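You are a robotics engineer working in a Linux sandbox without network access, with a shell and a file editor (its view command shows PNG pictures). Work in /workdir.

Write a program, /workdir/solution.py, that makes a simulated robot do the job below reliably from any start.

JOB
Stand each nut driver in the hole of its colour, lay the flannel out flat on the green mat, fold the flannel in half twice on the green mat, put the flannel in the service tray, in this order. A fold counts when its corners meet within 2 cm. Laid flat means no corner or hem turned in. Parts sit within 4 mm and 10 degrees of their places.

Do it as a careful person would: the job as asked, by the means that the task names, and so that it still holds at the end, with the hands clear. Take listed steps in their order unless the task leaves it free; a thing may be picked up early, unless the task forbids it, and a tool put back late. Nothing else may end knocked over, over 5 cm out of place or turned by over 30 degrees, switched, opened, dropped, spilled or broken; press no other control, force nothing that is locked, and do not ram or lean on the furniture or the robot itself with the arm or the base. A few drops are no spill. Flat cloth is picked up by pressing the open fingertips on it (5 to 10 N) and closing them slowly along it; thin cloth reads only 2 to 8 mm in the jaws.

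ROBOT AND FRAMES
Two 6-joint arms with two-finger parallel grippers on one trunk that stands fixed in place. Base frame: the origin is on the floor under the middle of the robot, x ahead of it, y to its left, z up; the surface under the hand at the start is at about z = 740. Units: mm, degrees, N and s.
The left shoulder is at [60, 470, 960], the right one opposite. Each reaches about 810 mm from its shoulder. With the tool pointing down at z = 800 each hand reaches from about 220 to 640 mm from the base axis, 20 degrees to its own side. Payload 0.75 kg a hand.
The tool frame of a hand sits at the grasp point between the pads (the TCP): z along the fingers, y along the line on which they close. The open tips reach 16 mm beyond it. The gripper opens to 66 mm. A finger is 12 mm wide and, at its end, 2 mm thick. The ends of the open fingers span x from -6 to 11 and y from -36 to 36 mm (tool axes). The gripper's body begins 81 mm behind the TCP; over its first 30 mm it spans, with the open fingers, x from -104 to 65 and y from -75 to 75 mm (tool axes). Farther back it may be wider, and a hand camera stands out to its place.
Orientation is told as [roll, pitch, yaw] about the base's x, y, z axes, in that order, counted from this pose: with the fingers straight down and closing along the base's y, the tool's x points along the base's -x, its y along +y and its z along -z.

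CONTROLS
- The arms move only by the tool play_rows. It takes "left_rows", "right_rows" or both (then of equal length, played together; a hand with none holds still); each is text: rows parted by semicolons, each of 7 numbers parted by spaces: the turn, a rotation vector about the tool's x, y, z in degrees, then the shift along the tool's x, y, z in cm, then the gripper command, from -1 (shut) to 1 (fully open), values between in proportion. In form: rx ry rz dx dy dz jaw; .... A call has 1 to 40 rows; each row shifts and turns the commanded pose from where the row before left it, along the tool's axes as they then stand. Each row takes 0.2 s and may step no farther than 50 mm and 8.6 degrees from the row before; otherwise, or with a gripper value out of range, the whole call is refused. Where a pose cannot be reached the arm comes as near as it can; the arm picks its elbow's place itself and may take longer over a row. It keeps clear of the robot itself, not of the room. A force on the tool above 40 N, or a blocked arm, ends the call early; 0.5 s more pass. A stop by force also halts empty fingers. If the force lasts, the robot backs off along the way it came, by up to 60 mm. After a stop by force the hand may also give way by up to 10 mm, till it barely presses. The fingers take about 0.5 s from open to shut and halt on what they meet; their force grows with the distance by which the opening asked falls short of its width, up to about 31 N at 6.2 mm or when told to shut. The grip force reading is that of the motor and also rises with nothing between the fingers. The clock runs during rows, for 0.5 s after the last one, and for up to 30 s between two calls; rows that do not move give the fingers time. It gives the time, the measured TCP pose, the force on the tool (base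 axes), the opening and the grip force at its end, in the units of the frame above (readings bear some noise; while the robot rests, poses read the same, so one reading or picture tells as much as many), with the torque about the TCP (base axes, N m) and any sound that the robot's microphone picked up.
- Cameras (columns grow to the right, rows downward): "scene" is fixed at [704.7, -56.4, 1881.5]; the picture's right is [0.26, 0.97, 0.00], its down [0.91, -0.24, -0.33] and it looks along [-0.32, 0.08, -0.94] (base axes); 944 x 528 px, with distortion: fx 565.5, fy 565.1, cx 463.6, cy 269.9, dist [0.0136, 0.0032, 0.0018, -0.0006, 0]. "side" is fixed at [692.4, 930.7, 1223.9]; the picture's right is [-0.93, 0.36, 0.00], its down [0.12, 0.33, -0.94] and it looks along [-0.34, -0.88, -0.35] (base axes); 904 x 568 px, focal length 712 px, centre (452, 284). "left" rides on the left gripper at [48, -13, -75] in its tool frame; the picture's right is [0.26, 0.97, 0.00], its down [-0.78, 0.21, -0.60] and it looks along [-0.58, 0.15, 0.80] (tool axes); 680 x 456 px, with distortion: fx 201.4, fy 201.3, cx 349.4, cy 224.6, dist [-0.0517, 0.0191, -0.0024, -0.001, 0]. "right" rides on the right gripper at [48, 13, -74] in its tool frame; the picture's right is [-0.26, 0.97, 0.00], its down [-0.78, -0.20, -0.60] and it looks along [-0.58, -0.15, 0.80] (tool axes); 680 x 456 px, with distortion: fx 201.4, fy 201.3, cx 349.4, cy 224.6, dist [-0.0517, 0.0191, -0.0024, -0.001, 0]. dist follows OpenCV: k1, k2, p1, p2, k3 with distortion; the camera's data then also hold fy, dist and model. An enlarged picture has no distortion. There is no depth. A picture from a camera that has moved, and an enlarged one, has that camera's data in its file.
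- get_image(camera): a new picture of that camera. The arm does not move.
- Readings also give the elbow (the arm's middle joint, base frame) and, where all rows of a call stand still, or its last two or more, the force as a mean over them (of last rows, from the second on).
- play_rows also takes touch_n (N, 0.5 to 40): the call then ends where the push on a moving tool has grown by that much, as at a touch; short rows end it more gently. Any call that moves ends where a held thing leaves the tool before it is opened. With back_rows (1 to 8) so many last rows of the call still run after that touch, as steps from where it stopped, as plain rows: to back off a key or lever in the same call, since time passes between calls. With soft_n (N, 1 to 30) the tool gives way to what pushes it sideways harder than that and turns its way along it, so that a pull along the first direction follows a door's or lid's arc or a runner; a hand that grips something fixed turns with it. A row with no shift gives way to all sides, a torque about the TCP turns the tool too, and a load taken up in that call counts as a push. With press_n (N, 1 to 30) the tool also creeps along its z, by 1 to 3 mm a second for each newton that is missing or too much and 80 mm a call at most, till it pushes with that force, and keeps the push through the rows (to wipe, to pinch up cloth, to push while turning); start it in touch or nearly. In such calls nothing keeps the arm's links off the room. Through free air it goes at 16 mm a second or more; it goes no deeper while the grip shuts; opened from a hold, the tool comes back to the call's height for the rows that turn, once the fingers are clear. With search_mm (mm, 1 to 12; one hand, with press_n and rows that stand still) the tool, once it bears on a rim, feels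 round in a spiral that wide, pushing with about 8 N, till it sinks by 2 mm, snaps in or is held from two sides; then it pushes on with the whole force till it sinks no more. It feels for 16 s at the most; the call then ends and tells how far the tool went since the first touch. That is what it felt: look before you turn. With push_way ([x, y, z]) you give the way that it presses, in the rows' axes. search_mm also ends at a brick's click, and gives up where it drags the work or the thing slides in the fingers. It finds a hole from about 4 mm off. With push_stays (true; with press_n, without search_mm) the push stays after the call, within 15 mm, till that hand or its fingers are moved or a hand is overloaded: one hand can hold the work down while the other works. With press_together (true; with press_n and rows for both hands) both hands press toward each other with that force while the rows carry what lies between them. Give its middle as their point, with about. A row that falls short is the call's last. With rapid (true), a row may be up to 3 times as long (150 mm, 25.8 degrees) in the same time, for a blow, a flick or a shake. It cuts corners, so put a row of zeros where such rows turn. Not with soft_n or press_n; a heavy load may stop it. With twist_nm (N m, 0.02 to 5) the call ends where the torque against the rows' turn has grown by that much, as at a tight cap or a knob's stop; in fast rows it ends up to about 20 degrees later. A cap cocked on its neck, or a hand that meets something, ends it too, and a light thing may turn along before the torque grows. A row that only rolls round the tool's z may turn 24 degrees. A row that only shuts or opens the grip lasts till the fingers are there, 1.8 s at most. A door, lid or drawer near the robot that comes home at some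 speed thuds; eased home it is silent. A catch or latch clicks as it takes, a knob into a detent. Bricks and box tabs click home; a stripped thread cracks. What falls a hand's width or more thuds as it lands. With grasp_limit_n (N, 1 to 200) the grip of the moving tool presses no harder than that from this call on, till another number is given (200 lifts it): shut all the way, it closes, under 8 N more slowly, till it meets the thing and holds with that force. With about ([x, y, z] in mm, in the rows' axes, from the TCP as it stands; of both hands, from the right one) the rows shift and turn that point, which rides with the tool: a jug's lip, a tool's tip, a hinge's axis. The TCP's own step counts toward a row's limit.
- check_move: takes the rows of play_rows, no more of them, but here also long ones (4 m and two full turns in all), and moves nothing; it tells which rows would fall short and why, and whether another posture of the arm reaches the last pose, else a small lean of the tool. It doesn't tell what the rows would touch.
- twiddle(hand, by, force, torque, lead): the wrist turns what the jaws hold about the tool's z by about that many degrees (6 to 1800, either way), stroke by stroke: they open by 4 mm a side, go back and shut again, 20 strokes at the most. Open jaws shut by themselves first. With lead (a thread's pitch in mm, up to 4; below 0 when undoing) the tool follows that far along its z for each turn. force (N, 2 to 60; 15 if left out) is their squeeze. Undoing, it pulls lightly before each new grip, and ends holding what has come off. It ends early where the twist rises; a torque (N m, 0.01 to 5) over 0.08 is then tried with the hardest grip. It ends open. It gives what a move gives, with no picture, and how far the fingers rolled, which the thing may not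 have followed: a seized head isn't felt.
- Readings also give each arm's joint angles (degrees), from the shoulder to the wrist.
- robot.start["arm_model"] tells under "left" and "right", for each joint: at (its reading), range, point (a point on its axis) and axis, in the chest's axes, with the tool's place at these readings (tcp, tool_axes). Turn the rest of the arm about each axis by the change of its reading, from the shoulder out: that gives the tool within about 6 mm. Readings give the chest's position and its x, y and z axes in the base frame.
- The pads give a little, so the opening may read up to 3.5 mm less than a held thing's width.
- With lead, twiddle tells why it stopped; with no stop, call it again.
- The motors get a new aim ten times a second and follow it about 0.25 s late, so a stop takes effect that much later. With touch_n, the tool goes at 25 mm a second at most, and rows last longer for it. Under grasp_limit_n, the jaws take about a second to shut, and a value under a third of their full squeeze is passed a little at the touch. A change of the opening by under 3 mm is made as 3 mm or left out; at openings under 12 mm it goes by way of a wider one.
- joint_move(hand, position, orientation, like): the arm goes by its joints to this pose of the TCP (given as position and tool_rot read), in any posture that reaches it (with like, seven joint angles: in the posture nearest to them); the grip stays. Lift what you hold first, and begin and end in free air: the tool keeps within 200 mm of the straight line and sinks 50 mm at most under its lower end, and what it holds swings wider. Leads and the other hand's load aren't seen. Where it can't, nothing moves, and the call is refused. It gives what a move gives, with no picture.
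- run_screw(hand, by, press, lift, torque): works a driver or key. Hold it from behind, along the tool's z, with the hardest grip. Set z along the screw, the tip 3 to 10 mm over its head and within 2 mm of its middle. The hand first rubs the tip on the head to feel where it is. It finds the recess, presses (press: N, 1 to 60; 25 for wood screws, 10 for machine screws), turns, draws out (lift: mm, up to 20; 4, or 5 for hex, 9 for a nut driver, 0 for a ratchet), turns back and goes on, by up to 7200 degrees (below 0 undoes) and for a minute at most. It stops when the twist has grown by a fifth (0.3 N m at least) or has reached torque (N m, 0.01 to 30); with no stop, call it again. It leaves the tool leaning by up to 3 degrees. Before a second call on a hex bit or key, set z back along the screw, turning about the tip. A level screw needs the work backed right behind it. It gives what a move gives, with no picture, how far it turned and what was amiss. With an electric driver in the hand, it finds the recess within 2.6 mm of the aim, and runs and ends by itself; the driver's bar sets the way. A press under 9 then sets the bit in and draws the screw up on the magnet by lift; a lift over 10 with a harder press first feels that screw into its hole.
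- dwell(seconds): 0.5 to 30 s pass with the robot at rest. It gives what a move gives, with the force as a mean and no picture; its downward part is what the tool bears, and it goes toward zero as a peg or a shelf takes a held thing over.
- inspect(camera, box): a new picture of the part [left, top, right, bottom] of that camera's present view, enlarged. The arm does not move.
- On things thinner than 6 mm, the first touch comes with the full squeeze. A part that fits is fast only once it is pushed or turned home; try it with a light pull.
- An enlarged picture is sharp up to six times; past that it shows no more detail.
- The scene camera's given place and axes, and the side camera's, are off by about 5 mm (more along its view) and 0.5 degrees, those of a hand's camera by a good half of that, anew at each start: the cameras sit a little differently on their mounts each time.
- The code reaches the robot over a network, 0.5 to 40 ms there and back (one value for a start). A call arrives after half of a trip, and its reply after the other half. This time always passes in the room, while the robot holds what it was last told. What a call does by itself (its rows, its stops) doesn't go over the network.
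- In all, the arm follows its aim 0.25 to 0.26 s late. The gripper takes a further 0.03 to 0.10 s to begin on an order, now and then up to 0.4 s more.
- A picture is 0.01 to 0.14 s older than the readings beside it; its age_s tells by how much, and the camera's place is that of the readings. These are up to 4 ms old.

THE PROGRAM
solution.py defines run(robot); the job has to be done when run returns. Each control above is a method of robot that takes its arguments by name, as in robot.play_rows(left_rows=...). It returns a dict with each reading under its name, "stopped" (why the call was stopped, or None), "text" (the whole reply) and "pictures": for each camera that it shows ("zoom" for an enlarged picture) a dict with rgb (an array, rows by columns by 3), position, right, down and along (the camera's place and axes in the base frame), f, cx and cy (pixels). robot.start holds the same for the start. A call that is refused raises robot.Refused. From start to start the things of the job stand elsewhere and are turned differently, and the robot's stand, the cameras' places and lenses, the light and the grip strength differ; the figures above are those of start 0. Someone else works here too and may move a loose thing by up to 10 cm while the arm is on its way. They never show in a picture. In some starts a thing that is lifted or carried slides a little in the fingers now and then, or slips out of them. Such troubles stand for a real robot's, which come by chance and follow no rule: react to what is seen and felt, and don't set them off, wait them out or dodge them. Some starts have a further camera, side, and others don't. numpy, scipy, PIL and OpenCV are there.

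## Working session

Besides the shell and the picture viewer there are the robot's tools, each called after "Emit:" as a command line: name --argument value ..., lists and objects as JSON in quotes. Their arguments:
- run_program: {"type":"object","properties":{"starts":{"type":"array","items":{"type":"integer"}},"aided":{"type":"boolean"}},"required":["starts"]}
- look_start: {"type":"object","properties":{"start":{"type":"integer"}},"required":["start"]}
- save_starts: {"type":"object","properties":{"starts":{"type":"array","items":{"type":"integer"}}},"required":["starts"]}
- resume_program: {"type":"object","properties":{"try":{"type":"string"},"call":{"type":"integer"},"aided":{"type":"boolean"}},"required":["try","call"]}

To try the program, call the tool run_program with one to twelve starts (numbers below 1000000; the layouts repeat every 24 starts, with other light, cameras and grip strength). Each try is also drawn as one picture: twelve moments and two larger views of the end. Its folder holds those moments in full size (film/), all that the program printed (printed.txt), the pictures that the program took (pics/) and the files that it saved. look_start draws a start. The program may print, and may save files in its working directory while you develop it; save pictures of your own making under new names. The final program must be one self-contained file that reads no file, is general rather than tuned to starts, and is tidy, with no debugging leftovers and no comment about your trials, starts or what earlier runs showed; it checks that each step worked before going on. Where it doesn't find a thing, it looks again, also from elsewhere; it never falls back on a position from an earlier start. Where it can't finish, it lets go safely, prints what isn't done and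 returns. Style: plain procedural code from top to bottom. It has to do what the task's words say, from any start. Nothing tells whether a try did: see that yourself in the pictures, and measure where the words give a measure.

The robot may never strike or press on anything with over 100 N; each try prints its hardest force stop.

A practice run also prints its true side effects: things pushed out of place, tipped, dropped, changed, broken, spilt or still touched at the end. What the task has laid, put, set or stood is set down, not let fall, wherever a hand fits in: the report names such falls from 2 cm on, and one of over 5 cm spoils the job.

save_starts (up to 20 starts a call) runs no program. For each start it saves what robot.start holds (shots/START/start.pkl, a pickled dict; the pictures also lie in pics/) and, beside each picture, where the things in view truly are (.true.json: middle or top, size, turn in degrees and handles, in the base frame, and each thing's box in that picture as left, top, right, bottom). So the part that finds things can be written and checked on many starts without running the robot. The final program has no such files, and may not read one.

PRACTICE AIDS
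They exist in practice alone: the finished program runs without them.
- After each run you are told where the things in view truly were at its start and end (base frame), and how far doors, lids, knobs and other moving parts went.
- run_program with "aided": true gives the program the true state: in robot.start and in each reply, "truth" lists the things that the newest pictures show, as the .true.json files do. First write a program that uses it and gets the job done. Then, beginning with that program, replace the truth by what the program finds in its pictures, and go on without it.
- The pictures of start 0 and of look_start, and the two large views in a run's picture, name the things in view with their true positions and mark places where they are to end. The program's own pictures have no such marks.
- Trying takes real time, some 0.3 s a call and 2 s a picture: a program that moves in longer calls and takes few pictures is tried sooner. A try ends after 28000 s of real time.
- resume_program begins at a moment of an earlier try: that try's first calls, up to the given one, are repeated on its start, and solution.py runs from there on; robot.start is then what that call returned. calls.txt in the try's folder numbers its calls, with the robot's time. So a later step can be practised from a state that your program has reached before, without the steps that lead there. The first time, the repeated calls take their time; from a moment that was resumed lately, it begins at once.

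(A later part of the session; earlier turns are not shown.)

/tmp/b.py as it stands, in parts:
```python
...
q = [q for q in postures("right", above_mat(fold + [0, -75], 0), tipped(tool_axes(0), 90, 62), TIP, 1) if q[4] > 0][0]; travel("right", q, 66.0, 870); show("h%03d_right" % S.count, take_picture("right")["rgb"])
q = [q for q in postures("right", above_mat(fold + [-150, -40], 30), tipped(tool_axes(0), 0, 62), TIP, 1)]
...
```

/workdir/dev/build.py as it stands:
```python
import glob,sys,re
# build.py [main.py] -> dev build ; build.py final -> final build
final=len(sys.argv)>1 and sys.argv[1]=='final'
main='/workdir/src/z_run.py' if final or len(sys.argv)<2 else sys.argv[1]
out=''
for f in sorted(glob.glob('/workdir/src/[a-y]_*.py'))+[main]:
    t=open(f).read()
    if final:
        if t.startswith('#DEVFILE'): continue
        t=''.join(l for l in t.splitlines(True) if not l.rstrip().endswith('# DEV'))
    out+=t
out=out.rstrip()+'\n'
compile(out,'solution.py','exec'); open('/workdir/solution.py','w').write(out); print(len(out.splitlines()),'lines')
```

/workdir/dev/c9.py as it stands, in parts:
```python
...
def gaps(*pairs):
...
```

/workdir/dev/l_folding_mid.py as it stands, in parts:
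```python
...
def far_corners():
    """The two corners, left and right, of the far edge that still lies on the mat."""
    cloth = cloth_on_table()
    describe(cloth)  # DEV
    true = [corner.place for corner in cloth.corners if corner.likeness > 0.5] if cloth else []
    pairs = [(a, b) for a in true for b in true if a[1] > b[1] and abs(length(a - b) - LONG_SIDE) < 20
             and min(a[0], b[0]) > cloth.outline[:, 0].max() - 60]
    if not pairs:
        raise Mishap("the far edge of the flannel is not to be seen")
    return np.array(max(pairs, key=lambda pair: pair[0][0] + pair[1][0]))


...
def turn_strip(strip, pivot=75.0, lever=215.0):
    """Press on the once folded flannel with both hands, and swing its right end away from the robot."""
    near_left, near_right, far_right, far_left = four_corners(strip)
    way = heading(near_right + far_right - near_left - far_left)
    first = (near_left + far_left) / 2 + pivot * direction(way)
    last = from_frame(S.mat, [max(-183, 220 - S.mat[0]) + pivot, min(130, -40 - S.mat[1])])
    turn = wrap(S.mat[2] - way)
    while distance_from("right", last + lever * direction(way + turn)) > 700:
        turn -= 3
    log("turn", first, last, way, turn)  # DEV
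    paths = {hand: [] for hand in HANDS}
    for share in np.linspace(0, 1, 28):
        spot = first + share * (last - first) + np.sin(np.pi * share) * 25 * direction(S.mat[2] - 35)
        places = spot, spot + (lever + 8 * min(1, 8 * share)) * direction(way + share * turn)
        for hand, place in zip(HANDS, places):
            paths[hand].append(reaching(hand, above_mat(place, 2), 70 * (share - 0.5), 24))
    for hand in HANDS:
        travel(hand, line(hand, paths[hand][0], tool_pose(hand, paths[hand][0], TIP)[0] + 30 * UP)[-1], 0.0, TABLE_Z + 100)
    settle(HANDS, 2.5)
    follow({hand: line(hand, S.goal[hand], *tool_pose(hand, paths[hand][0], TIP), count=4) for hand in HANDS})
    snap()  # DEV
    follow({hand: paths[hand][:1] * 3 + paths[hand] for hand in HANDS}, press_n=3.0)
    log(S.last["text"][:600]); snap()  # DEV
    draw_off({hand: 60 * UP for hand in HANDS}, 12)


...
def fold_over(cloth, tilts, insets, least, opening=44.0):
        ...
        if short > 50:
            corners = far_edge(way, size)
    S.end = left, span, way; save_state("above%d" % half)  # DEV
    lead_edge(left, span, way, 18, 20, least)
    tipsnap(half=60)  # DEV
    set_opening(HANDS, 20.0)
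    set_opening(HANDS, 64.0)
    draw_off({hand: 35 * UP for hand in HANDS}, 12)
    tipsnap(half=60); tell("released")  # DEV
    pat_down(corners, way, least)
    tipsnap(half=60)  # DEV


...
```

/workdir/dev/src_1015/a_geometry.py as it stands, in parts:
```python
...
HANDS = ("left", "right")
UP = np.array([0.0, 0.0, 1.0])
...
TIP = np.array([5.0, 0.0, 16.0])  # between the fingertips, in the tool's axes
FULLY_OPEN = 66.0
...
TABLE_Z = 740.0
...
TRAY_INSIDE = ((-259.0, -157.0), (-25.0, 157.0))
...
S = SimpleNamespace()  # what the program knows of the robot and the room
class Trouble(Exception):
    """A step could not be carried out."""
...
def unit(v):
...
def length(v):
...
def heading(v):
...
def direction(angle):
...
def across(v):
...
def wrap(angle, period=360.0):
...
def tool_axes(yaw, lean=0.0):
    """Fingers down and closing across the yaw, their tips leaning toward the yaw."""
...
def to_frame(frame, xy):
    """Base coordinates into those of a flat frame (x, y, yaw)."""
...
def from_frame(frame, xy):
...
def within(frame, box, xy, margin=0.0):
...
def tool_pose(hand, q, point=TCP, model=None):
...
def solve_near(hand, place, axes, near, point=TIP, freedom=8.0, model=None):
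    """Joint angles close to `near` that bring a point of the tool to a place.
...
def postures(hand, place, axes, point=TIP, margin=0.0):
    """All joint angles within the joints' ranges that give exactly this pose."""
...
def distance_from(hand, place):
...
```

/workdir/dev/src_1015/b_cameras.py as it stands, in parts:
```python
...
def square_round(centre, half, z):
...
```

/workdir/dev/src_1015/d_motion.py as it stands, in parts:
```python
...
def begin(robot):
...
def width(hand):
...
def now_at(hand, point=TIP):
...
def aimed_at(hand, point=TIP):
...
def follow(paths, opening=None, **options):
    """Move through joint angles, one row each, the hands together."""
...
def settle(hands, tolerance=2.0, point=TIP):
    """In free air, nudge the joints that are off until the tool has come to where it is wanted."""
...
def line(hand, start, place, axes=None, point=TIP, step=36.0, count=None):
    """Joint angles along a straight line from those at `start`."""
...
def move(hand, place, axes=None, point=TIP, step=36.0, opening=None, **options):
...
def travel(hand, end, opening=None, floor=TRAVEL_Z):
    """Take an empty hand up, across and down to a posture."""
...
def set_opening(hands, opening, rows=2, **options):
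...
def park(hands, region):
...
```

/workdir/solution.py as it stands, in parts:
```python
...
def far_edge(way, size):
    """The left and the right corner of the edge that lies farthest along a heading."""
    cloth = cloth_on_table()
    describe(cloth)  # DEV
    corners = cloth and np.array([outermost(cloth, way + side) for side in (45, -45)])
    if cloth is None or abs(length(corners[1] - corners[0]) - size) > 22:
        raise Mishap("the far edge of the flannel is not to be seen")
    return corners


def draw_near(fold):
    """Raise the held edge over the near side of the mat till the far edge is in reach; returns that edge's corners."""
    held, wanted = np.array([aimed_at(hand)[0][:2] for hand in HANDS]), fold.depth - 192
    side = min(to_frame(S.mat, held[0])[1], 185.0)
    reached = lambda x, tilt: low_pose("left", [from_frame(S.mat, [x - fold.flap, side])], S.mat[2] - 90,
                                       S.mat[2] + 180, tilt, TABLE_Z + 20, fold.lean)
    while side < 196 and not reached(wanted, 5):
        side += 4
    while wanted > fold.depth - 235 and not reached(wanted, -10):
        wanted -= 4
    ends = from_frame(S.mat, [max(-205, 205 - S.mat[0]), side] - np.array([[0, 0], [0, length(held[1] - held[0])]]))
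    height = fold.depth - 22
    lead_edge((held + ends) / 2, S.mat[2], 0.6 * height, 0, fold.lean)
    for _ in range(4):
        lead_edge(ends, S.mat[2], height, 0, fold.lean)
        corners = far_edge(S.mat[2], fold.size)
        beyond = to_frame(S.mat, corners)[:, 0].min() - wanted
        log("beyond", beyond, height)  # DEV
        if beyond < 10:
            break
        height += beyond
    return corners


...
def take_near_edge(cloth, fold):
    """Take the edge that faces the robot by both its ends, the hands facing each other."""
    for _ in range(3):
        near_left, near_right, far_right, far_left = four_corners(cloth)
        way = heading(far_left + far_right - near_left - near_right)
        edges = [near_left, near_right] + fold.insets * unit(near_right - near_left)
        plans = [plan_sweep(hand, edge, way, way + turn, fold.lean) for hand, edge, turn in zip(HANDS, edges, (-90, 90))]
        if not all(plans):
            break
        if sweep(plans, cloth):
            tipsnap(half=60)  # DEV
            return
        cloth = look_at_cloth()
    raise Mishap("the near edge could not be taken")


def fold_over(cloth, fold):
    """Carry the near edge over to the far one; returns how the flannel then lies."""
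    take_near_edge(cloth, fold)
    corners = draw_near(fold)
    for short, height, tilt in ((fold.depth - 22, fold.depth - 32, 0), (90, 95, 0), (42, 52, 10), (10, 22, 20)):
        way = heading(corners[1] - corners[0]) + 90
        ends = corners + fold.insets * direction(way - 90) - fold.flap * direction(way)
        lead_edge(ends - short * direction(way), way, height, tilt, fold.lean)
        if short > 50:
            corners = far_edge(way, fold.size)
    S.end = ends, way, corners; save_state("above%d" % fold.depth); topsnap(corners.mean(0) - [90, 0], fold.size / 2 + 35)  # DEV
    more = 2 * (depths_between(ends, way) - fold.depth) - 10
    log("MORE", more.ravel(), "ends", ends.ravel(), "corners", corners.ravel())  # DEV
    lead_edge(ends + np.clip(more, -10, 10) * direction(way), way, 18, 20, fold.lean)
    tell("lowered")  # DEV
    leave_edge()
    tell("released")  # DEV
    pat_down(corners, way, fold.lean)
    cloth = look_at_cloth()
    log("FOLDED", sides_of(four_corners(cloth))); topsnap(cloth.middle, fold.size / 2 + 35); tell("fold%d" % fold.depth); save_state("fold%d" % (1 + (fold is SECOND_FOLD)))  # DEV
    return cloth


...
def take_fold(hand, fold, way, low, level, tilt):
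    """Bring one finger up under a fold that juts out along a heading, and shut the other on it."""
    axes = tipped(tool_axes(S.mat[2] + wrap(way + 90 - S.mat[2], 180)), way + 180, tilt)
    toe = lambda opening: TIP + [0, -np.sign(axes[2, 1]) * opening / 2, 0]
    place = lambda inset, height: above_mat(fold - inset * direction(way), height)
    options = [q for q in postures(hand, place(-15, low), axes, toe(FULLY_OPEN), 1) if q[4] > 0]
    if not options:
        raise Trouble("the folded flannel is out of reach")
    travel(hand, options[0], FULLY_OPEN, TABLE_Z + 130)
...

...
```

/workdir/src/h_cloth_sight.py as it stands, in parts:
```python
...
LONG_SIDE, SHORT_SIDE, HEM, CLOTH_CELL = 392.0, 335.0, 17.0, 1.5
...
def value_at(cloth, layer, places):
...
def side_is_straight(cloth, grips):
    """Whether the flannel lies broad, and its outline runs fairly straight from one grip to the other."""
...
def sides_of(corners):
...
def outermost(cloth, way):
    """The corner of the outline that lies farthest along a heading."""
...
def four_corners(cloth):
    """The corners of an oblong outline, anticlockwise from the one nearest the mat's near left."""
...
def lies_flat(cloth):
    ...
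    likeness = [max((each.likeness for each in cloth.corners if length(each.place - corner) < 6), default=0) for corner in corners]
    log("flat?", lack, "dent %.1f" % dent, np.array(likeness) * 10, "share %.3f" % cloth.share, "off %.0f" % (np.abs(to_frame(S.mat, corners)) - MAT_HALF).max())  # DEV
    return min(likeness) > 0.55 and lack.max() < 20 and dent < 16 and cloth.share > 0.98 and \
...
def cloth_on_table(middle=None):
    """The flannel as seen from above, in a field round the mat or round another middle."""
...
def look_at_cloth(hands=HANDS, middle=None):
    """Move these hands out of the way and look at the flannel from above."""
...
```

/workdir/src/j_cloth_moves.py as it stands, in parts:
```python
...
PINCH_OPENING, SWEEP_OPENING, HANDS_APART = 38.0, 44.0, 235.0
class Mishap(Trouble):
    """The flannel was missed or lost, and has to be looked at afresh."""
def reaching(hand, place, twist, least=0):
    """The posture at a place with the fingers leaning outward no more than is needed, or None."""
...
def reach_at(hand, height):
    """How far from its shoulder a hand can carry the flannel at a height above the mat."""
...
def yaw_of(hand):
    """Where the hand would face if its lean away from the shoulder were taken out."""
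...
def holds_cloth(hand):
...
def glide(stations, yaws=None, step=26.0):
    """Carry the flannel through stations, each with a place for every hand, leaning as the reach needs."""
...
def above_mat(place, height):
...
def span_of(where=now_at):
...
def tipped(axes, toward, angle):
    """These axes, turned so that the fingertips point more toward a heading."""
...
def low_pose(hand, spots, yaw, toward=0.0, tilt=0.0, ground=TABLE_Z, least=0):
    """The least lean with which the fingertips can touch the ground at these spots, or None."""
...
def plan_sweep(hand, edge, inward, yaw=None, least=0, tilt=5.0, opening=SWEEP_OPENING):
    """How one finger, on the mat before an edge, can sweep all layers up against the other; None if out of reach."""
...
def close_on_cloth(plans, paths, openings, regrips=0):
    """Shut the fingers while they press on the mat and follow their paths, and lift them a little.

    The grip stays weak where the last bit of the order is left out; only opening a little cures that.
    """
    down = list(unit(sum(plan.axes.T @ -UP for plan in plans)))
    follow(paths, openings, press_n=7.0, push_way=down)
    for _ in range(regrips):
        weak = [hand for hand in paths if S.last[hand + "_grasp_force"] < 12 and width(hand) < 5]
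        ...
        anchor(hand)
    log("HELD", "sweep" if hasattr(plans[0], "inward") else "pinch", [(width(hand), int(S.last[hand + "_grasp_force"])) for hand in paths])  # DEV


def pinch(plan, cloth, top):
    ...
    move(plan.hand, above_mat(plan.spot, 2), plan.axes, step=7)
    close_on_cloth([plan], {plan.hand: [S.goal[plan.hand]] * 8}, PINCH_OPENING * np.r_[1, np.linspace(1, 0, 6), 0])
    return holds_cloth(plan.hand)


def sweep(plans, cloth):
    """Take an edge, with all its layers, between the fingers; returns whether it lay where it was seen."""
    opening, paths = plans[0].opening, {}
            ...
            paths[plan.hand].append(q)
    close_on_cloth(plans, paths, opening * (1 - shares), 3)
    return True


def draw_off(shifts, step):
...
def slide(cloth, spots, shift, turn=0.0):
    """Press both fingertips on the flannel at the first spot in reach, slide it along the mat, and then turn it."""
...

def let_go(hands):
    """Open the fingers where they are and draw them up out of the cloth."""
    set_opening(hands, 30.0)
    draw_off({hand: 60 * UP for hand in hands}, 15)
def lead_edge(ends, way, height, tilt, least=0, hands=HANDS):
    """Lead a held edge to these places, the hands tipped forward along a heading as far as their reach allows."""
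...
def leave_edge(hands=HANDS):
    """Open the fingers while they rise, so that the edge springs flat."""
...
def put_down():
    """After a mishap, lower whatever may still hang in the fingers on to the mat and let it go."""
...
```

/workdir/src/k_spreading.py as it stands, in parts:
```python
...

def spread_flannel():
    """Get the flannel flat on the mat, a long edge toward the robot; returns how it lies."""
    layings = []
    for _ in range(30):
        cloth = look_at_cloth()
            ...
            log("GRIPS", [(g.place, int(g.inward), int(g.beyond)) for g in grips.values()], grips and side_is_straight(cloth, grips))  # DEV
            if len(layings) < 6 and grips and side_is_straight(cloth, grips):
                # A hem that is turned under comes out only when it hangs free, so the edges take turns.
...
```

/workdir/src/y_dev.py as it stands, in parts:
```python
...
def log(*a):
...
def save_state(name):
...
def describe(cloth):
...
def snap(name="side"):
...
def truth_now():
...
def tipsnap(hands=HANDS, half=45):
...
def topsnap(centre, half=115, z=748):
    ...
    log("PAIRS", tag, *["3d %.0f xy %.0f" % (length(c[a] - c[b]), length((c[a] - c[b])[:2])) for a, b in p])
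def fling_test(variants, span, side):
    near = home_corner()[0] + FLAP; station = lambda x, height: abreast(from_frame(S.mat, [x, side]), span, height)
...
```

```bash
cd /workdir; cp -r src dev/src_1200; cat > src/l_folding.py <<'E'
# ---------------------------------------------------------------- folding the flannel
# Each fold: the length of the edge that is carried over, the depth of the result, how far from the
# corners the hands take hold, how far they lean apart, how far to the right and how far short of the
# far edge they put it down, and their course: how far they are short of the end, their height and tilt.

FIRST_FOLD = SimpleNamespace(size=LONG_SIDE, depth=161.0, insets=np.array([[24.0], [-24.0]]), lean=0, aside=5.0, flap=28.0,
                             course=((139, 129, 0), (90, 95, 0), (42, 52, 10), (10, 22, 20), (0, 18, 20)))
SECOND_FOLD = SimpleNamespace(size=163.0, depth=188.0, insets=np.array([[28.0], [-18.0]]), lean=32, aside=0.0, flap=25.0,
                              course=((166, 176, 0), (90, 115, 0), (42, 68, 10), (10, 30, 20), (0, 20, 20)))
PATS = ((26, 24), (9, 32), (9, 9))  # how far from a corner, along both its edges


def far_edge(way, size):
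    """The left and the right corner of the edge that lies farthest along a heading."""
    cloth = cloth_on_table()
    describe(cloth)  # DEV
    corners = cloth and np.array([outermost(cloth, way + side) for side in (45, -45)])
    if cloth is None or abs(length(corners[1] - corners[0]) - size) > 22:
        raise Mishap("the far edge of the flannel is not to be seen")
    return corners


def take_near_edge(cloth, fold):
    """Take the edge that faces the robot by both its ends, the hands facing each other."""
    for attempt in range(3):
        near_left, near_right, far_right, far_left = four_corners(cloth)
        way = heading(far_left + far_right - near_left - near_right)
        edges = [near_left, near_right] + fold.insets * unit(near_right - near_left)
        plans = [plan_sweep(hand, edge, way, way + turn, fold.lean + 4 * attempt)
                 for hand, edge, turn in zip(HANDS, edges, (-90, 90))]
        if not all(plans):
            break
        if sweep(plans, cloth):
            tipsnap(half=60)  # DEV
            return
        cloth = look_at_cloth()
    raise Mishap("the near edge could not be taken")


def draw_near(fold):
    """Raise the held edge over the near side of the mat till the far edge is in reach; returns that edge's corners."""
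    held, wanted = np.array([aimed_at(hand)[0][:2] for hand in HANDS]), fold.depth - 192
    side = min(to_frame(S.mat, held[0])[1], 185.0)
    reached = lambda x, tilt: low_pose("left", [from_frame(S.mat, [x - fold.flap, side])], S.mat[2] - 90,
                                       S.mat[2] + 180, tilt, TABLE_Z + 20, fold.lean)
    while side < 196 and not reached(wanted, 5):
        side += 4
    while wanted > fold.depth - 235 and not reached(wanted, -10):
        wanted -= 4
    ends = from_frame(S.mat, [max(-205, 205 - S.mat[0]), side] - np.array([[0, 0], [0, length(held[1] - held[0])]]))
    height = fold.depth - 22
    lead_edge((held + ends) / 2, S.mat[2], 0.6 * height, 0, fold.lean)
    for _ in range(4):
        lead_edge(ends, S.mat[2], height, 0, fold.lean)
        corners = far_edge(S.mat[2], fold.size)
        beyond = to_frame(S.mat, corners)[:, 0].min() - wanted
        log("beyond", beyond, height)  # DEV
        if beyond < 10:
            break
        height += beyond
    return corners


def pat_down(cloth, way, least):
    """Pat the two corners that lie farthest along a heading, so that the creases of the grips lie flat."""
    paths = {}
    for hand, side in zip(HANDS, (-90, 90)):
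        corner = outermost(cloth, way - side / 2)
        spots = [corner - back * direction(way) + inset * direction(way + side) for back, inset in PATS]
        path = [reaching(hand, above_mat(spots[1], -4), 0, least)]
        if path[0] is not None:
            for spot in spots:
                for height in (36, 36, 24, 12, 3, -4, -4, -4, 10, 24, 36):
                    path += line(hand, path[-1], above_mat(spot, height), count=1)
            travel(hand, path[1], 0.0, TABLE_Z + 100)
            paths[hand] = path[1:] + line(hand, path[-1], above_mat(spots[-1], 70), count=2)
    if paths:
        settle(list(paths), 2.0)
        follow(paths)


def fold_over(cloth, fold):
    """Carry the near edge over to the far one; returns how the flannel then lies."""
    take_near_edge(cloth, fold)
    span, corners = span_of(aimed_at), draw_near(fold)
    for short, height, tilt in fold.course:
        way = heading(corners[1] - corners[0]) + 90
        middle = corners.mean(0) + (fold.insets.mean() + fold.aside) * direction(way - 90) - (fold.flap + short) * direction(way)
        lead_edge(middle + np.array([[-span], [span]]) / 2 * direction(way - 90), way, height, tilt, fold.lean)
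        if short > 50:
            corners = far_edge(way, fold.size)
    log("LAID", "span", span, "hands", *[to_frame(np.r_[corner, way], now_at(hand)[0]) for hand, corner in zip(HANDS, corners)]); gaps("lowered", way, fold)  # DEV
    leave_edge()
    cloth = look_at_cloth()
    gaps("released", way, fold)  # DEV
    pat_down(cloth, way, fold.lean)
    cloth = look_at_cloth()
    gaps("patted", way, fold); log("SIDES", sides_of(four_corners(cloth))); corner_snaps(cloth, way, fold); save_state("fold%d" % (1 + (fold is SECOND_FOLD)))  # DEV
    if not is_folded(cloth, way, fold):
        raise Mishap("the corners of a fold do not meet")
    return cloth


def is_folded(cloth, way, fold):
    """Whether the outline is as small as it can only be where the corners meet."""
    corners = np.array([outermost(cloth, way + side) for side in (135, 225, 315, 45)])
    sides = sides_of(corners)
    misses = np.hypot(2 * (sides[1::2] - fold.depth - 3).clip(0), (sides[2] - fold.size).clip(0))
    log("FOLDED?", sides, misses, "share %.3f" % cloth.share)  # DEV
    return misses.max() < 24 and np.abs(sides - [fold.size, fold.depth] * 2).max() < 22


def turn_strip(strip, pivot=75.0, lever=215.0):
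    """Press on the once folded flannel with both hands, and swing its right end away from the robot."""
    near_left, near_right, far_right, far_left = four_corners(strip)
    way = heading(near_right + far_right - near_left - far_left)
    first = (near_left + far_left) / 2 + pivot * direction(way)
    last = from_frame(S.mat, [max(-183, 235 - S.mat[0]) + pivot, min(125, -40 - S.mat[1])])
    turn = wrap(S.mat[2] - way)
    while distance_from("right", last + lever * direction(way + turn)) > 700:
        turn -= 3
    log("turn", first, last, way, turn)  # DEV
    paths = {hand: [] for hand in HANDS}
    for share in np.linspace(0, 1, 28):
        spot = first + share * (last - first) + np.sin(np.pi * share) * 25 * direction(S.mat[2] - 35)
        places = spot, spot + (lever + 8 * min(1, 8 * share)) * direction(way + share * turn)
        for hand, place in zip(HANDS, places):
            paths[hand].append(reaching(hand, above_mat(place, 2), 70 * (share - 0.5), 24))
    if any(q is None for path in paths.values() for q in path):
        raise Mishap("the folded flannel is out of reach")
    for hand in HANDS:
        travel(hand, line(hand, paths[hand][0], tool_pose(hand, paths[hand][0], TIP)[0] + 30 * UP)[-1], 0.0, TABLE_Z + 100)
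    settle(HANDS, 2.5)
    follow({hand: line(hand, S.goal[hand], *tool_pose(hand, paths[hand][0], TIP), count=4) for hand in HANDS})
    follow({hand: paths[hand][:1] * 3 + paths[hand] for hand in HANDS}, press_n=3.0)
    draw_off({hand: 60 * UP for hand in HANDS}, 12)
    strip = look_at_cloth()
    gaps("turned", S.mat[2] + 90, FIRST_FOLD); log("TURNED", to_frame(S.mat, four_corners(strip)).astype(int).tolist()); save_state("turned")  # DEV
    return strip


def fold_flannel():
    """Lay the flannel flat and fold it twice; where a fold goes wrong, begin afresh."""
    for attempt in range(6):
        cloth = spread_flannel(attempt > 0)
        save_state("flat")  # DEV
        try:
            return fold_over(turn_strip(fold_over(cloth, FIRST_FOLD)), SECOND_FOLD)
        except Mishap as mishap:
            log("MISHAP fold", mishap)  # DEV
            put_down()
    raise Trouble("the folds did not meet")


E
cat > src/m_stowing.py <<'E'
# ---------------------------------------------------------------- putting the flannel in the tray
# Picked up from the mat, the layers slide on each other. So the flannel is taken by its last fold only
# where that fold juts out and a finger can get under it: at the table's edge, and on the tray's wall.

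TABLE_EDGE = -253.0  # in the mat's y
OVERHANG, BITE = 38.0, 26.0


def last_fold(packet, expected):
    """The middle of the last fold, which lies opposite the striped hems, and the heading from those hems to it."""
    corners = four_corners(packet)
    middles = (corners + np.roll(corners, -1, 0)) / 2
    ways, scores = unit(np.roll(middles, 2, 0) - middles), []
    for middle, way in zip(middles, ways):
        band = middle + np.arange(-60, 61, 4)[:, None, None] * across(way) + np.arange(12, 45, 2)[:, None] * way
        scores.append(value_at(packet, packet.stripes, band).max(1).mean() + 0.3 * way @ direction(expected))
    side = np.argmax(scores)
    log("striped", np.array(scores) * 10, "depth", length(middles[side - 2] - middles[side]))  # DEV
    return middles[side] + (SECOND_FOLD.depth + 1) * ways[side], heading(ways[side])


def take_fold(hand, fold, way, low, level, tilt):
    """Bring one finger up under a fold that juts out along a heading, and shut the other on it."""
    axes = tipped(tool_axes(S.mat[2] + wrap(way + 90 - S.mat[2], 180)), way + 180, tilt)
    toe = lambda opening: TIP + [0, -np.sign(axes[2, 1]) * opening / 2, 0]
    place = lambda inset, height: above_mat(fold - inset * direction(way), height)
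    options = [q for q in postures(hand, place(-15, low), axes, toe(FULLY_OPEN), 1) if q[4] > 0]
    if not options:
        raise Trouble("the folded flannel is out of reach")
    travel(hand, options[0], FULLY_OPEN, TABLE_Z + 130)
    settle([hand], 2.0, toe(FULLY_OPEN))
    move(hand, place(BITE, low), axes, toe(FULLY_OPEN), step=10)
    tipsnap([hand], 60)  # DEV
    move(hand, place(BITE, level), axes, toe(FULLY_OPEN), step=7)
    tipsnap([hand], 60)  # DEV
    openings, path = np.r_[np.linspace(FULLY_OPEN, 16, 7), 0, 0, 0], [S.goal[hand]]
    for opening in openings:
        path.append(solve_near(hand, place(BITE, level + 6 - opening / 11), axes, path[-1], toe(opening)))
    follow({hand: path[1:]}, openings)
    log("HELD fold", width(hand), S.last[hand + "_grasp_force"]); gaps("held", way + 180); tipsnap([hand], 60)  # DEV
    if not holds_cloth(hand):
        set_opening([hand], FULLY_OPEN)
        move(hand, place(-25, level), axes, toe(FULLY_OPEN), step=12)
    return holds_cloth(hand)


def draw_on_to_wall(fold, way):
    """With the right hand, draw the flannel round by its fold, and leave that on the tray's wall."""
    if take_fold("right", fold, way, -30, 0, 62):
        start = to_frame(S.mat, aimed_at("right")[0])
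        move("right", above_mat(from_frame(S.mat, start + [0, 25]), 55), tool_axes(yaw_of("right")), step=10)
        for x, y, turn in ((50, 25, 30), (100, 55, 65), (125, 115, 105), (115, 200, 150), (85, 300, 180)):
            glide([{"right": above_mat(from_frame(S.mat, start + [x, y]), 55)}], {"right": way + 90 + turn}, 18)
        ends = from_frame(S.tray, [[x, TRAY_INSIDE[0][1] + OVERHANG - BITE] for x in range(-150, -216, -5)])
        end = next((end for end in ends if distance_from("right", end) < reach_at("right", 62) - 8), ends[-1])
        glide([{"right": above_mat(end - 150 * direction(S.tray[2] + 90), 55)}, {"right": above_mat(end, 62)}], step=18)
        gaps("wall", way); snap()  # DEV
        leave_edge(["right"])


def draw_into_tray(fold, way):
    """With the left hand, take the fold from the tray's wall, and draw the flannel on to the floor."""
    if take_fold("left", fold, way, 16, 38, 58):
        lane, way = np.mean(TRAY_INSIDE, 0)[0] - 4, S.tray[2] + 90
        for y, height, tilt in ((-70, 52, 45), (30, 50, 35), (65, 28, 30)):
            lead_edge([from_frame(S.tray, [lane, y])], way, height, tilt, hands=["left"])
            gaps("drag", way + 180); snap()  # DEV
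        leave_edge(["left"])


def stow_flannel():
    middle, way = S.mat[:2], S.mat[2] + 180
    for _ in range(10):
        packet = look_at_cloth(middle=middle)
        log("PACKET", sides_of(four_corners(packet))); save_state("packet%d" % S.count); snap()  # DEV
        fold, way = last_fold(packet, way)
        log("FOLD AT", to_frame(S.mat, fold), way); gaps("look", way + 180)  # DEV
        if within(S.tray, TRAY_INSIDE, packet.outline, 3).all():
            corner_snaps(packet, way + 180, SECOND_FOLD)  # DEV
            return
        turn, goal = wrap(S.mat[2] - 90 - way), from_frame(S.mat, [max(-110, 320 - S.mat[0]), TABLE_EDGE - OVERHANG])
        if within(S.tray, TRAY_INSIDE, fold, -10):
            draw_into_tray(fold, way)
        elif abs(turn) > 20:
            slide(packet, [packet.middle], goal + 170 * direction(S.mat[2] + 90) - packet.middle, 1.03 * turn)
            way += turn
        elif abs(to_frame(S.mat, fold)[1] - TABLE_EDGE + OVERHANG) > 7:
            slide(packet, [packet.middle], goal - fold, turn)
        else:
            draw_on_to_wall(fold, way)
            middle, way = from_frame(S.mat, [0, 200]), way + 180
    raise Trouble("the folded flannel could not be brought into the tray")


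E
python3 - <<'E'
import re
p='/workdir/src/j_cloth_moves.py'; t=open(p).read()
t=t.replace('''    """Shut the fingers while they press on the mat and follow their paths, and lift them a little.

    The grip stays weak where the last bit of the order is left out; only opening a little cures that.
    """
    down = list(unit(sum(plan.axes.T @ -UP for plan in plans)))
    follow(paths, openings, press_n=7.0, push_way=down)
''','''    """Shut the fingers while they press on the mat and follow their paths, and lift them; returns whether that went through.

    The grip stays weak where the last bit of the order is left out; only opening a little cures that.
    """
    down = list(unit(sum(plan.axes.T @ -UP for plan in plans)))
    if follow(paths, openings, press_n=7.0, push_way=down):
        log("CLOSE STOPPED")  # DEV
        let_go(list(paths), openings[0])
        return False
''')
t=t.replace('''int(S.last[hand + "_grasp_force"])) for hand in paths])  # DEV
''','''int(S.last[hand + "_grasp_force"])) for hand in paths])  # DEV
    return True
''')
t=t.replace('''    close_on_cloth([plan], {plan.hand: [S.goal[plan.hand]] * 8}, PINCH_OPENING * np.r_[1, np.linspace(1, 0, 6), 0])
    return holds_cloth(plan.hand)
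''','''    openings = PINCH_OPENING * np.r_[1, np.linspace(1, 0, 6), 0]
    return close_on_cloth([plan], {plan.hand: [S.goal[plan.hand]] * 8}, openings) and holds_cloth(plan.hand)
''')
t=t.replace('''    close_on_cloth(plans, paths, opening * (1 - shares), 3)
    return True
''','''    return close_on_cloth(plans, paths, opening * (1 - shares), 3)
''')
t=t.replace('"""Take an edge, with all its layers, between the fingers; returns whether it lay where it was seen."""','"""Take an edge, with all its layers, between the fingers; returns whether it lay where it was seen, and they shut."""')
t=t.replace('''def let_go(hands):
    """Open the fingers where they are and draw them up out of the cloth."""
    set_opening(hands, 30.0)''','''def let_go(hands, opening=30.0):
    """Open the fingers where they are and draw them up out of the cloth."""
    set_opening(hands, opening)''')
open(p,'w').write(t.rstrip()+'\n\n\n')
p='/workdir/src/k_spreading.py'; t=open(p).read()
t=t.replace('''def spread_flannel():
    """Get the flannel flat on the mat, a long edge toward the robot; returns how it lies."""
    layings = []
''','''def spread_flannel(folded):
    """Get the flannel flat on the mat, a long edge toward the robot; returns how it lies."""
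    layings = []
''').replace('''if len(layings) < 6 and grips and side_is_straight(cloth, grips):''','''if len(layings) < 6 and not folded and grips and side_is_straight(cloth, grips):''').replace('''                layings = []
                log("DO open_up")''','''                layings, folded = [], False
                log("DO open_up")''')
open(p,'w').write(t.lstrip('\n').rstrip()+'\n\n\n')
p='/workdir/src/y_dev.py'; t=open(p).read()
t=t[:t.index('def fling_test')]+'''def gaps(tag, way, fold=None):
    """true corner offsets against the lowest corner, along `way` (toward the hems) and to the left of it"""
    c = truth_now(); a = direction(way); d = c[:, None] - c; rel = lambda p, q: np.r_[(p - q)[:2] @ a, (p - q)[:2] @ across(a), (p - q)[2]].round().astype(int).tolist()
    if fold is FIRST_FOLD:
        o = np.argsort(c[:, :2] @ across(a))[::-1]; ps = [sorted(p, key=lambda k: c[k, 2]) for p in (o[:2], o[2:])]
        log("GAPS1", tag, *[rel(c[t], c[b]) for b, t in ps], "3d %.0f" % max(length(c[t] - c[b]) for b, t in ps))
    else:
        b = np.argmin(c[:, 2]); log("GAPS2", tag, *[rel(c[(b + k) % 4], c[b]) for k in (1, 2, 3)], "3d %.0f xy %.0f" % (length(d).max(), length(d[..., :2]).max()))
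def corner_snaps(cloth, way, fold):
    for side in (45, -45): topsnap(outermost(cloth, way + side) - 25 * direction(way + side), 60)
'''
open(p,'w').write(t)
E
cat > src/z_run.py <<'E'
# ---------------------------------------------------------------- the job

def clear_away():
    """Put down what is still held, and take the hands out of the way."""
    if min(S.opening.values()) == 0:
        put_down()
    park(HANDS, square_round(np.array([480.0, 0.0]), 300, TABLE_Z))


def run(robot):
    begin(robot)
    steps = [("finding the mat and the holes", survey), ("standing the nut drivers", stand_drivers),
             ("laying the flannel flat and folding it", fold_flannel), ("putting the flannel in the tray", stow_flannel)]
    try:
        while steps:
            steps[0][1]()
            save_state("after%d" % (4 - len(steps))); S.limit = S.last["t"] + 900  # DEV
            steps.pop(0)
        print("Done.")
    except (Trouble, robot.Refused) as trouble:
        print("Not done: %s (%s)." % ("; ".join(name for name, _ in steps), trouble))
        import traceback; log(traceback.format_exc())  # DEV
        try:
            clear_away()
        except (Trouble, robot.Refused) as trouble:
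            print("The hands could not be taken out of the way (%s)." % trouble)
E
tail -c 200 src/i_hanging_sight.py | cat -A | tail -3; bash dev/mk.sh 074_start29 round57 'cloth = look_at_cloth()
fold_over(turn_strip(fold_over(cloth, FIRST_FOLD)), SECOND_FOLD); stow_flannel(); print("done")'
```

```text
    slope=abs(np.degrees(np.arcsin(way @ unit(curve[i] - top)))),$
                                             slant=wrap(heading(way) - facing + 90), margin=min(i, len(curve) - i)))$
    return spots$
568.8 ['342', '343']
2370 lines
```

```bash
cd /workdir; sed -i "s/^    out+=t$/    out+=t.strip('\\\\n')+'\\\\n\\\\n\\\\n'/" dev/build.py; cat dev/build.py | tail -5; python3 dev/build.py dev/m_tmp.py; python3 -m pyflakes solution.py 2>&1 | head
```

```text
        if t.startswith('#DEVFILE'): continue
        t=''.join(l for l in t.splitlines(True) if not l.rstrip().endswith('# DEV'))
    out+=t.strip('\n')+'\n\n\n'
out=out.rstrip()+'\n'
compile(out,'solution.py','exec'); open('/workdir/solution.py','w').write(out); print(len(out.splitlines()),'lines')
2372 lines
python3.13: No module named pyflakes
```

Emit:
resume_program --try "runs/074_start29" --call 343 --aided true

```text
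start 29: the program ran to its end; ended at 670 s after 60 calls; force stops 0; side effects: none; picture: runs/090_start29/film.png
truly, at the start (base frame, mm): service tray middle [513.0, 232.0, 769.0], turned -90.0 degrees; red nut driver middle [494.0, 163.0, 756.0], turned -90.0 degrees; orange nut driver middle [493.0, 347.0, 756.0], turned -90.0 degrees; yellow nut driver middle [493.0, 117.0, 756.0], turned -90.0 degrees; green nut driver middle [493.0, 255.0, 756.0], turned -90.0 degrees; blue nut driver middle [494.0, 301.0, 756.0], turned -90.0 degrees; black nut driver middle [493.0, 209.0, 756.0], turned -90.0 degrees; flannel middle [542.0, -197.0, 764.0], its own corners [[618.0, -202.0, 741.0], [539.0, -300.0, 741.0], [455.0, -277.0, 743.0], [613.0, -91.0, 741.0]], 19% lying open; service tray top [492.0, 232.0, 746.0], turned -90.0 degrees
truly, at the end (base frame, mm): service tray middle [513.0, 232.0, 769.0], turned -90.0 degrees; red nut driver middle [633.0, 363.0, 813.0], turned 90.0 degrees; orange nut driver middle [633.0, 310.0, 813.0], turned 91.0 degrees; yellow nut driver middle [634.0, 257.0, 813.0], turned 90.0 degrees; green nut driver middle [633.0, 207.0, 813.0], turned 89.0 degrees; blue nut driver middle [633.0, 155.0, 813.0], turned 89.0 degrees; black nut driver middle [633.0, 102.0, 813.0], turned 90.0 degrees; flannel middle [544.0, -153.0, 743.0], its own corners [[467.0, 27.0, 753.0], [734.0, -221.0, 746.0], [745.0, -208.0, 747.0], [466.0, 18.0, 750.0]], 50% lying open; green mat top [540.0, -178.0, 740.0], turned -90.0 degrees; service tray top [492.0, 232.0, 746.0], turned -90.0 degrees; folded blue work t-shirt middle [564.0, 571.0, 769.0], turned -89.0 degrees; folded blue work t-shirt middle [581.0, 576.0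, 749.0], turned -91.0 degrees
EXC Mishap('the near edge could not be taken')
```

```bash
cd /workdir; cat > dev/fl.sh <<'E'
#!/bin/bash
# fl.sh RUNNO starts... : short fold and stow log
r=$1; shift
for s in "$@"; do echo "== $s"; grep -a "^GAPS\|^LAID\|^FOLDED\|^TURNED\|^turn \|^MISHAP fold\|CLOSE STOP\|^HELD fold\|^FOLD AT\|^slide\|passed its\|short$\|^MOVED\|Error\|^Trouble\|^STATE flat\|^STATE after" /workdir/runs/${r}_start$s/log.txt | sed 's/^\[ *[0-9]* *\([0-9]*\).*fell short/short@\1/; s/^\[ *[0-9]* *\([0-9]*\).*passed its.*/FORCE@\1/; s/^ *TEXT.*//; s/array//g; s/  */ /g' | cut -c1-130; done
E
bash dev/fl.sh 090 29; grep -a "HELD\|^GRIP" runs/090_start29/log.txt; PATS='h*.jpg v*.jpg' python3 dev/pick.py 6 300 090_29:0-999
```

```text
== 29
LAID span 339.5848432826519 hands [-28.8 -31.2] [-30.1 21.8]
GAPS1 lowered [-45, -7, 10] [-29, 9, 22] 3d 47
GAPS1 released [0, 6, 5] [16, -1, 3] 3d 16
GAPS1 patted [7, 5, 3] [17, -1, 1] 3d 17
FOLDED? [401.4 173. 380.7 162.7] [18. 0.] share 0.514
turn [440.1 -75.4] [432.2 -55.6] -88.38913743356116 79.10746040893912
GAPS1 turned [9, -1, 3] [13, -11, 1] 3d 17
TURNED [[-74, 204], [-195, 99], [103, -165], [208, -28]]
GRIP [('left', -92, 0, array([393.4,  -2.4]), array([417.5,  -8.6, 741.7]), 5.2), ('right', 87, 0, array([ 382.1, -345. ]), array([ 407.9, -345.1,  741.5]), 1.8)]
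HELD sweep [(1.4, 22), (1.7, 21)]
```

View /workdir/dev/v.jpg

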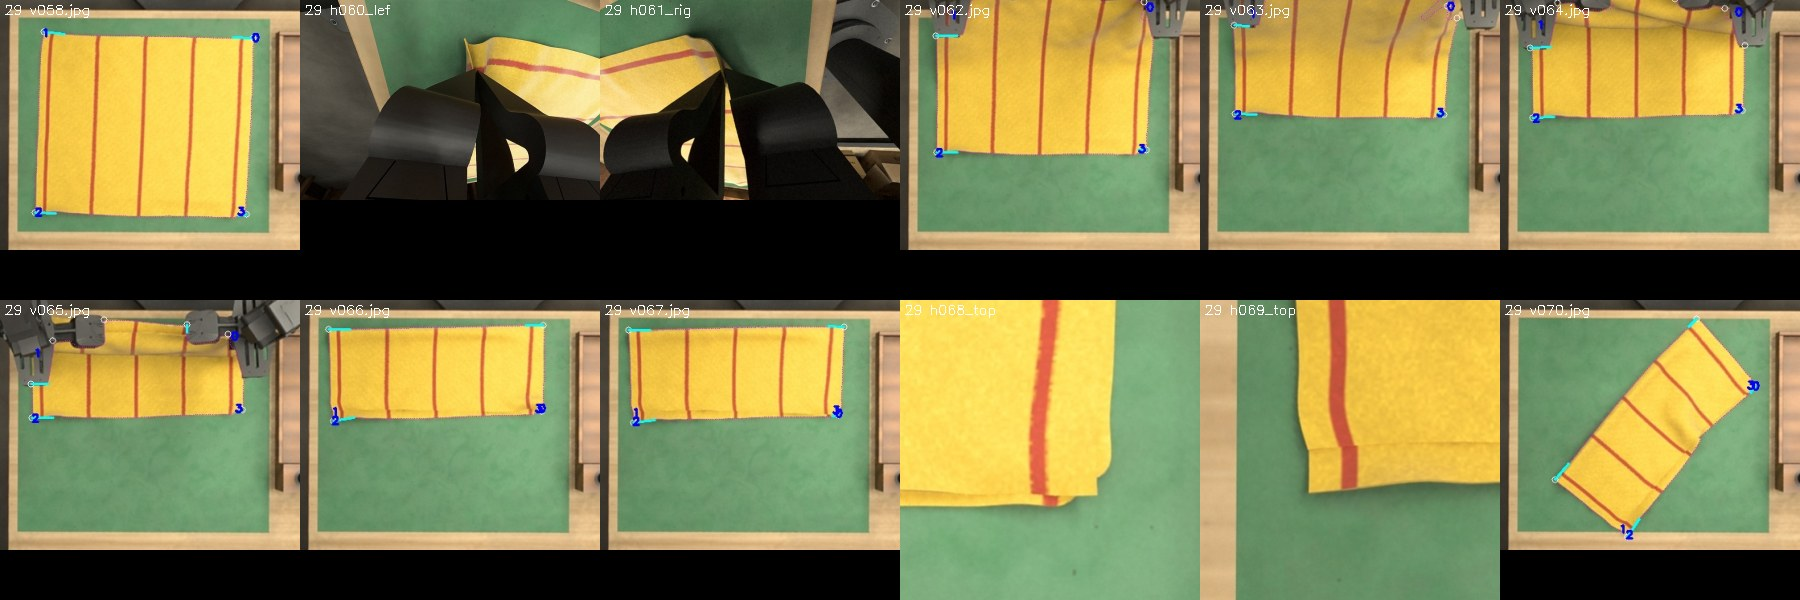

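```bash
cd /workdir; grep -a -A14 "^turn " runs/090_start29/log.txt | cut -c1-260; grep -a -B12 -A3 "^LAID" runs/090_start29/log.txt | cut -c1-250; ls runs/090_start29/film; grep -a "^flat" runs/074_start29/log.txt | tail -2
```

```text
turn [440.1 -75.4] [432.2 -55.6] -88.38913743356116 79.10746040893912
[ 791  643.9] n23  | l [438.6 -75.  771.7] e[-1.5  0.4 -0.3] q[-55  62  44   1  52  36] F[-2  2  2] w0.0 g17 
[ 792  646.7] n11  | r [ 446.6 -289.5  773.1] e[0.5 0.9 1.1] q[ 24  22 123   4  10  29] F[ 1 -1  3] w0.0 g17 
[ 793  647.4] n1  | l [438.6 -74.1 768.8] e[-1.6  1.4 -3.2] q[-55  62  43   1  52  36] F[-11  15   3] w0.0 g17 
[ 793  648.2] n1  | l [440.2 -73.7 769.6] e[ 0.1  1.8 -2.4] q[-55  62  43   1  52  36] F[-5  6 -2] w0.0 g17 
[ 794  648.9] n1  | l [439.  -74.7 770.1] e[-1.1  0.7 -1.9] q[-55  62  43   1  52  36] F[-4  6 -2] w0.0 g17 
[ 795  650.2] n4  | l [440.4 -75.1 743.7] e[0.3 0.4 1.7] q[-55  65  43   1  50  36] F[-10  12   5] w0.0 g16 | r [ 446.7 -290.2  744.2] e[0.6 0.2 2.2] q[ 24  27 123   3   5  31] F[-4 -4  6] w0.0 g17 
[ 807  655.4] n31 {'press_n': 3.0} | l [459.8 -84.3 743.9] e[ 27.6 -28.7   1.9] q[-54  70  34   1  51 -12] F[-8 10  8] w0.0 g17 | r [ 637.7 -197.6  744.2] e[ -14.6 -106.     2.2] q[ 25  57  59   2  39 -17] F[-10  -5   5] w0.0 g17 
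[ 811  657.1] n6  | l [453.5 -76.  767.5] e[ -6.3   8.3 -36.5] q[-54  68  31   1  59 -12] F[-1  1 -4] w0.0 g17 | r [ 632.8 -196.3  789.5] e[ -4.9   1.3 -14.7] q[ 25  53  57   2  47 -17] F[ 2  1 -5] w0.0 g17 
[ 811  658.6] n4  | l [458.4 -80.6 880.5] e[ -1.3   3.7 -34.5] q[-54  66  14   0  76 -12] F[ 2 -3 -4] w0.0 g17 
[ 812  659.3] n0 {'joints': 1} | l [459.  -80.5 877.7] e[ -0.8   3.8 -37.3] q[-54  66  16   1  75 -12] F[ 4 -6 -2] w0.0 g17 
[ 814  664.1] n21  | l [253.9 473.2 995.6] e[3.9 3.2 5.6] q[  1 -31 128   1  83   1] F[ 5 -1  3] w0.0 g17 
[ 815  665.4] n4  | r [ 635.1 -194.4  898.3] e[ -2.5   3.2 -16.7] q[ 25  46  48   2  62 -17] F[ 1  2 -4] w0.0 g18 
[ 816  666.2] n0 {'joints': 1} | r [ 635.5 -193.9  899.2] e[ -2.1   3.6 -15.8] q[ 25  46  48   2  62 -17] F[2 1 1] w0.0 g17 
[ 818  669.9] n16  | r [ 249.9 -470.1  991.7] e[-0.1 -0.1  1.7] q[ -1 -32 129   2  81  -4] F[6 0 3] w0.0 g17 
   pic c065_scenez
TRUTH [[374, -12, 827], [406, -380, 851], [528, -384, 750], [509, -5, 750]] {'top_z': 851.0, 'lies_open': 0.53}
cloth share 0.44 [(343, -256, 91, 0.3), (382, -351, 103, 0.29), (463, -391, 99, 0.83), (526, -389, 90, 1.0), (511, 3, 130, 0.28), (370, -24, 80, 0.28), (352, -100, 107, 0.4)]
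lead edge left [438.4 -33.1] 52 24 [-1.4 -4.1 -9. ]
lead edge right [ 455.4 -372.3] 52 0 [-1.7 -0.1 -9.8]
[ 742  597.0] n5  | l [442.3 -32.  791.8] e[ 3.9  1.2 -0.2] q[-45  62  40 -23  69  48] F[ 2 -2  3] w1.4 g22 | r [ 454.1 -371.1  791.1] e[-1.3  1.2 -0.9] q[ 13  31  97   4  61 -84] F[-8 -1  1] w1.7 g22 
lead edge left [470.3 -31.5] 22 40 [-1.7 -6.5 -7.4]
lead edge right [ 487.4 -370.7] 22 0 [-3.4 -0.2 -9.4]
[ 746  598.4] n4  | l [471.1 -30.2 760.8] e[ 0.8  1.3 -1.2] q[-39  66  45 -44  59  64] F[ 1 -2  3] w1.6 g22 | r [ 485.5 -369.2  759.1] e[-1.9  1.5 -2.9] q[ 12  46  77   6  75 -86] F[-9  0  2] w1.7 g22 
lead edge left [480.3 -31. ] 18 44 [-1.5 -7.  -6.9]
lead edge right [ 497.4 -370.2] 18 0 [-3.4 -0.2 -9.4]
[ 748  599.1] n1  | l [479.5 -31.5 755.4] e[-0.8 -0.5 -2.6] q[-38  67  45 -49  58  69] F[-1 -1  2] w1.6 g22 | r [ 495.2 -369.2  755.4] e[-2.2  1.  -2.6] q[ 12  48  73   5  77 -86] F[-9  0  2] w1.7 g22 
LAID span 339.5848432826519 hands [-28.8 -31.2] [-30.1  21.8]
GAPS1 lowered [-45, -7, 10] [-29, 9, 22] 3d 47
[ 752  600.7] n5  | l [479.9 -29.  762.4] e[-0.4  2.  -7.6] q[-38  66  45 -49  59  68] F[12 -9 -6] w63.8 g0 | r [ 495.3 -372.   762.7] e[-2.  -1.8 -7.3] q[ 12  48  73   5  78 -86] F[ 3  0 -4] w64.1 g0 
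[ 755  601.9] n3  | l [479.6 -29.2 794.9] e[-0.7  1.8 -5.1] q[-38  62  47 -48  60  66] F[ 14 -11  -6] w63.8 g0 | r [ 494.4 -372.1  791.4] e[-3.  -1.9 -8.6] q[ 12  45  73   5  82 -85] F[ 1  0 -4] w64.1 g0 
00_0s.png
01_43s.png
02_70s.png
03_106s.png
04_135s.png
05_190s.png
06_243s.png
07_337s.png
08_421s.png
09_585s.png
10_611s.png
11_670s.png
flat? [ 0.9 20.   0.9 13.5] dent 2.2 [ 0.  10.   4.1  7.3] share 1.009 off -13
flat? [ 8.5 58.3 -5.  70.6] dent 2.6 [ 7.6  0.  10.   3.7] share 0.852 off -18
```

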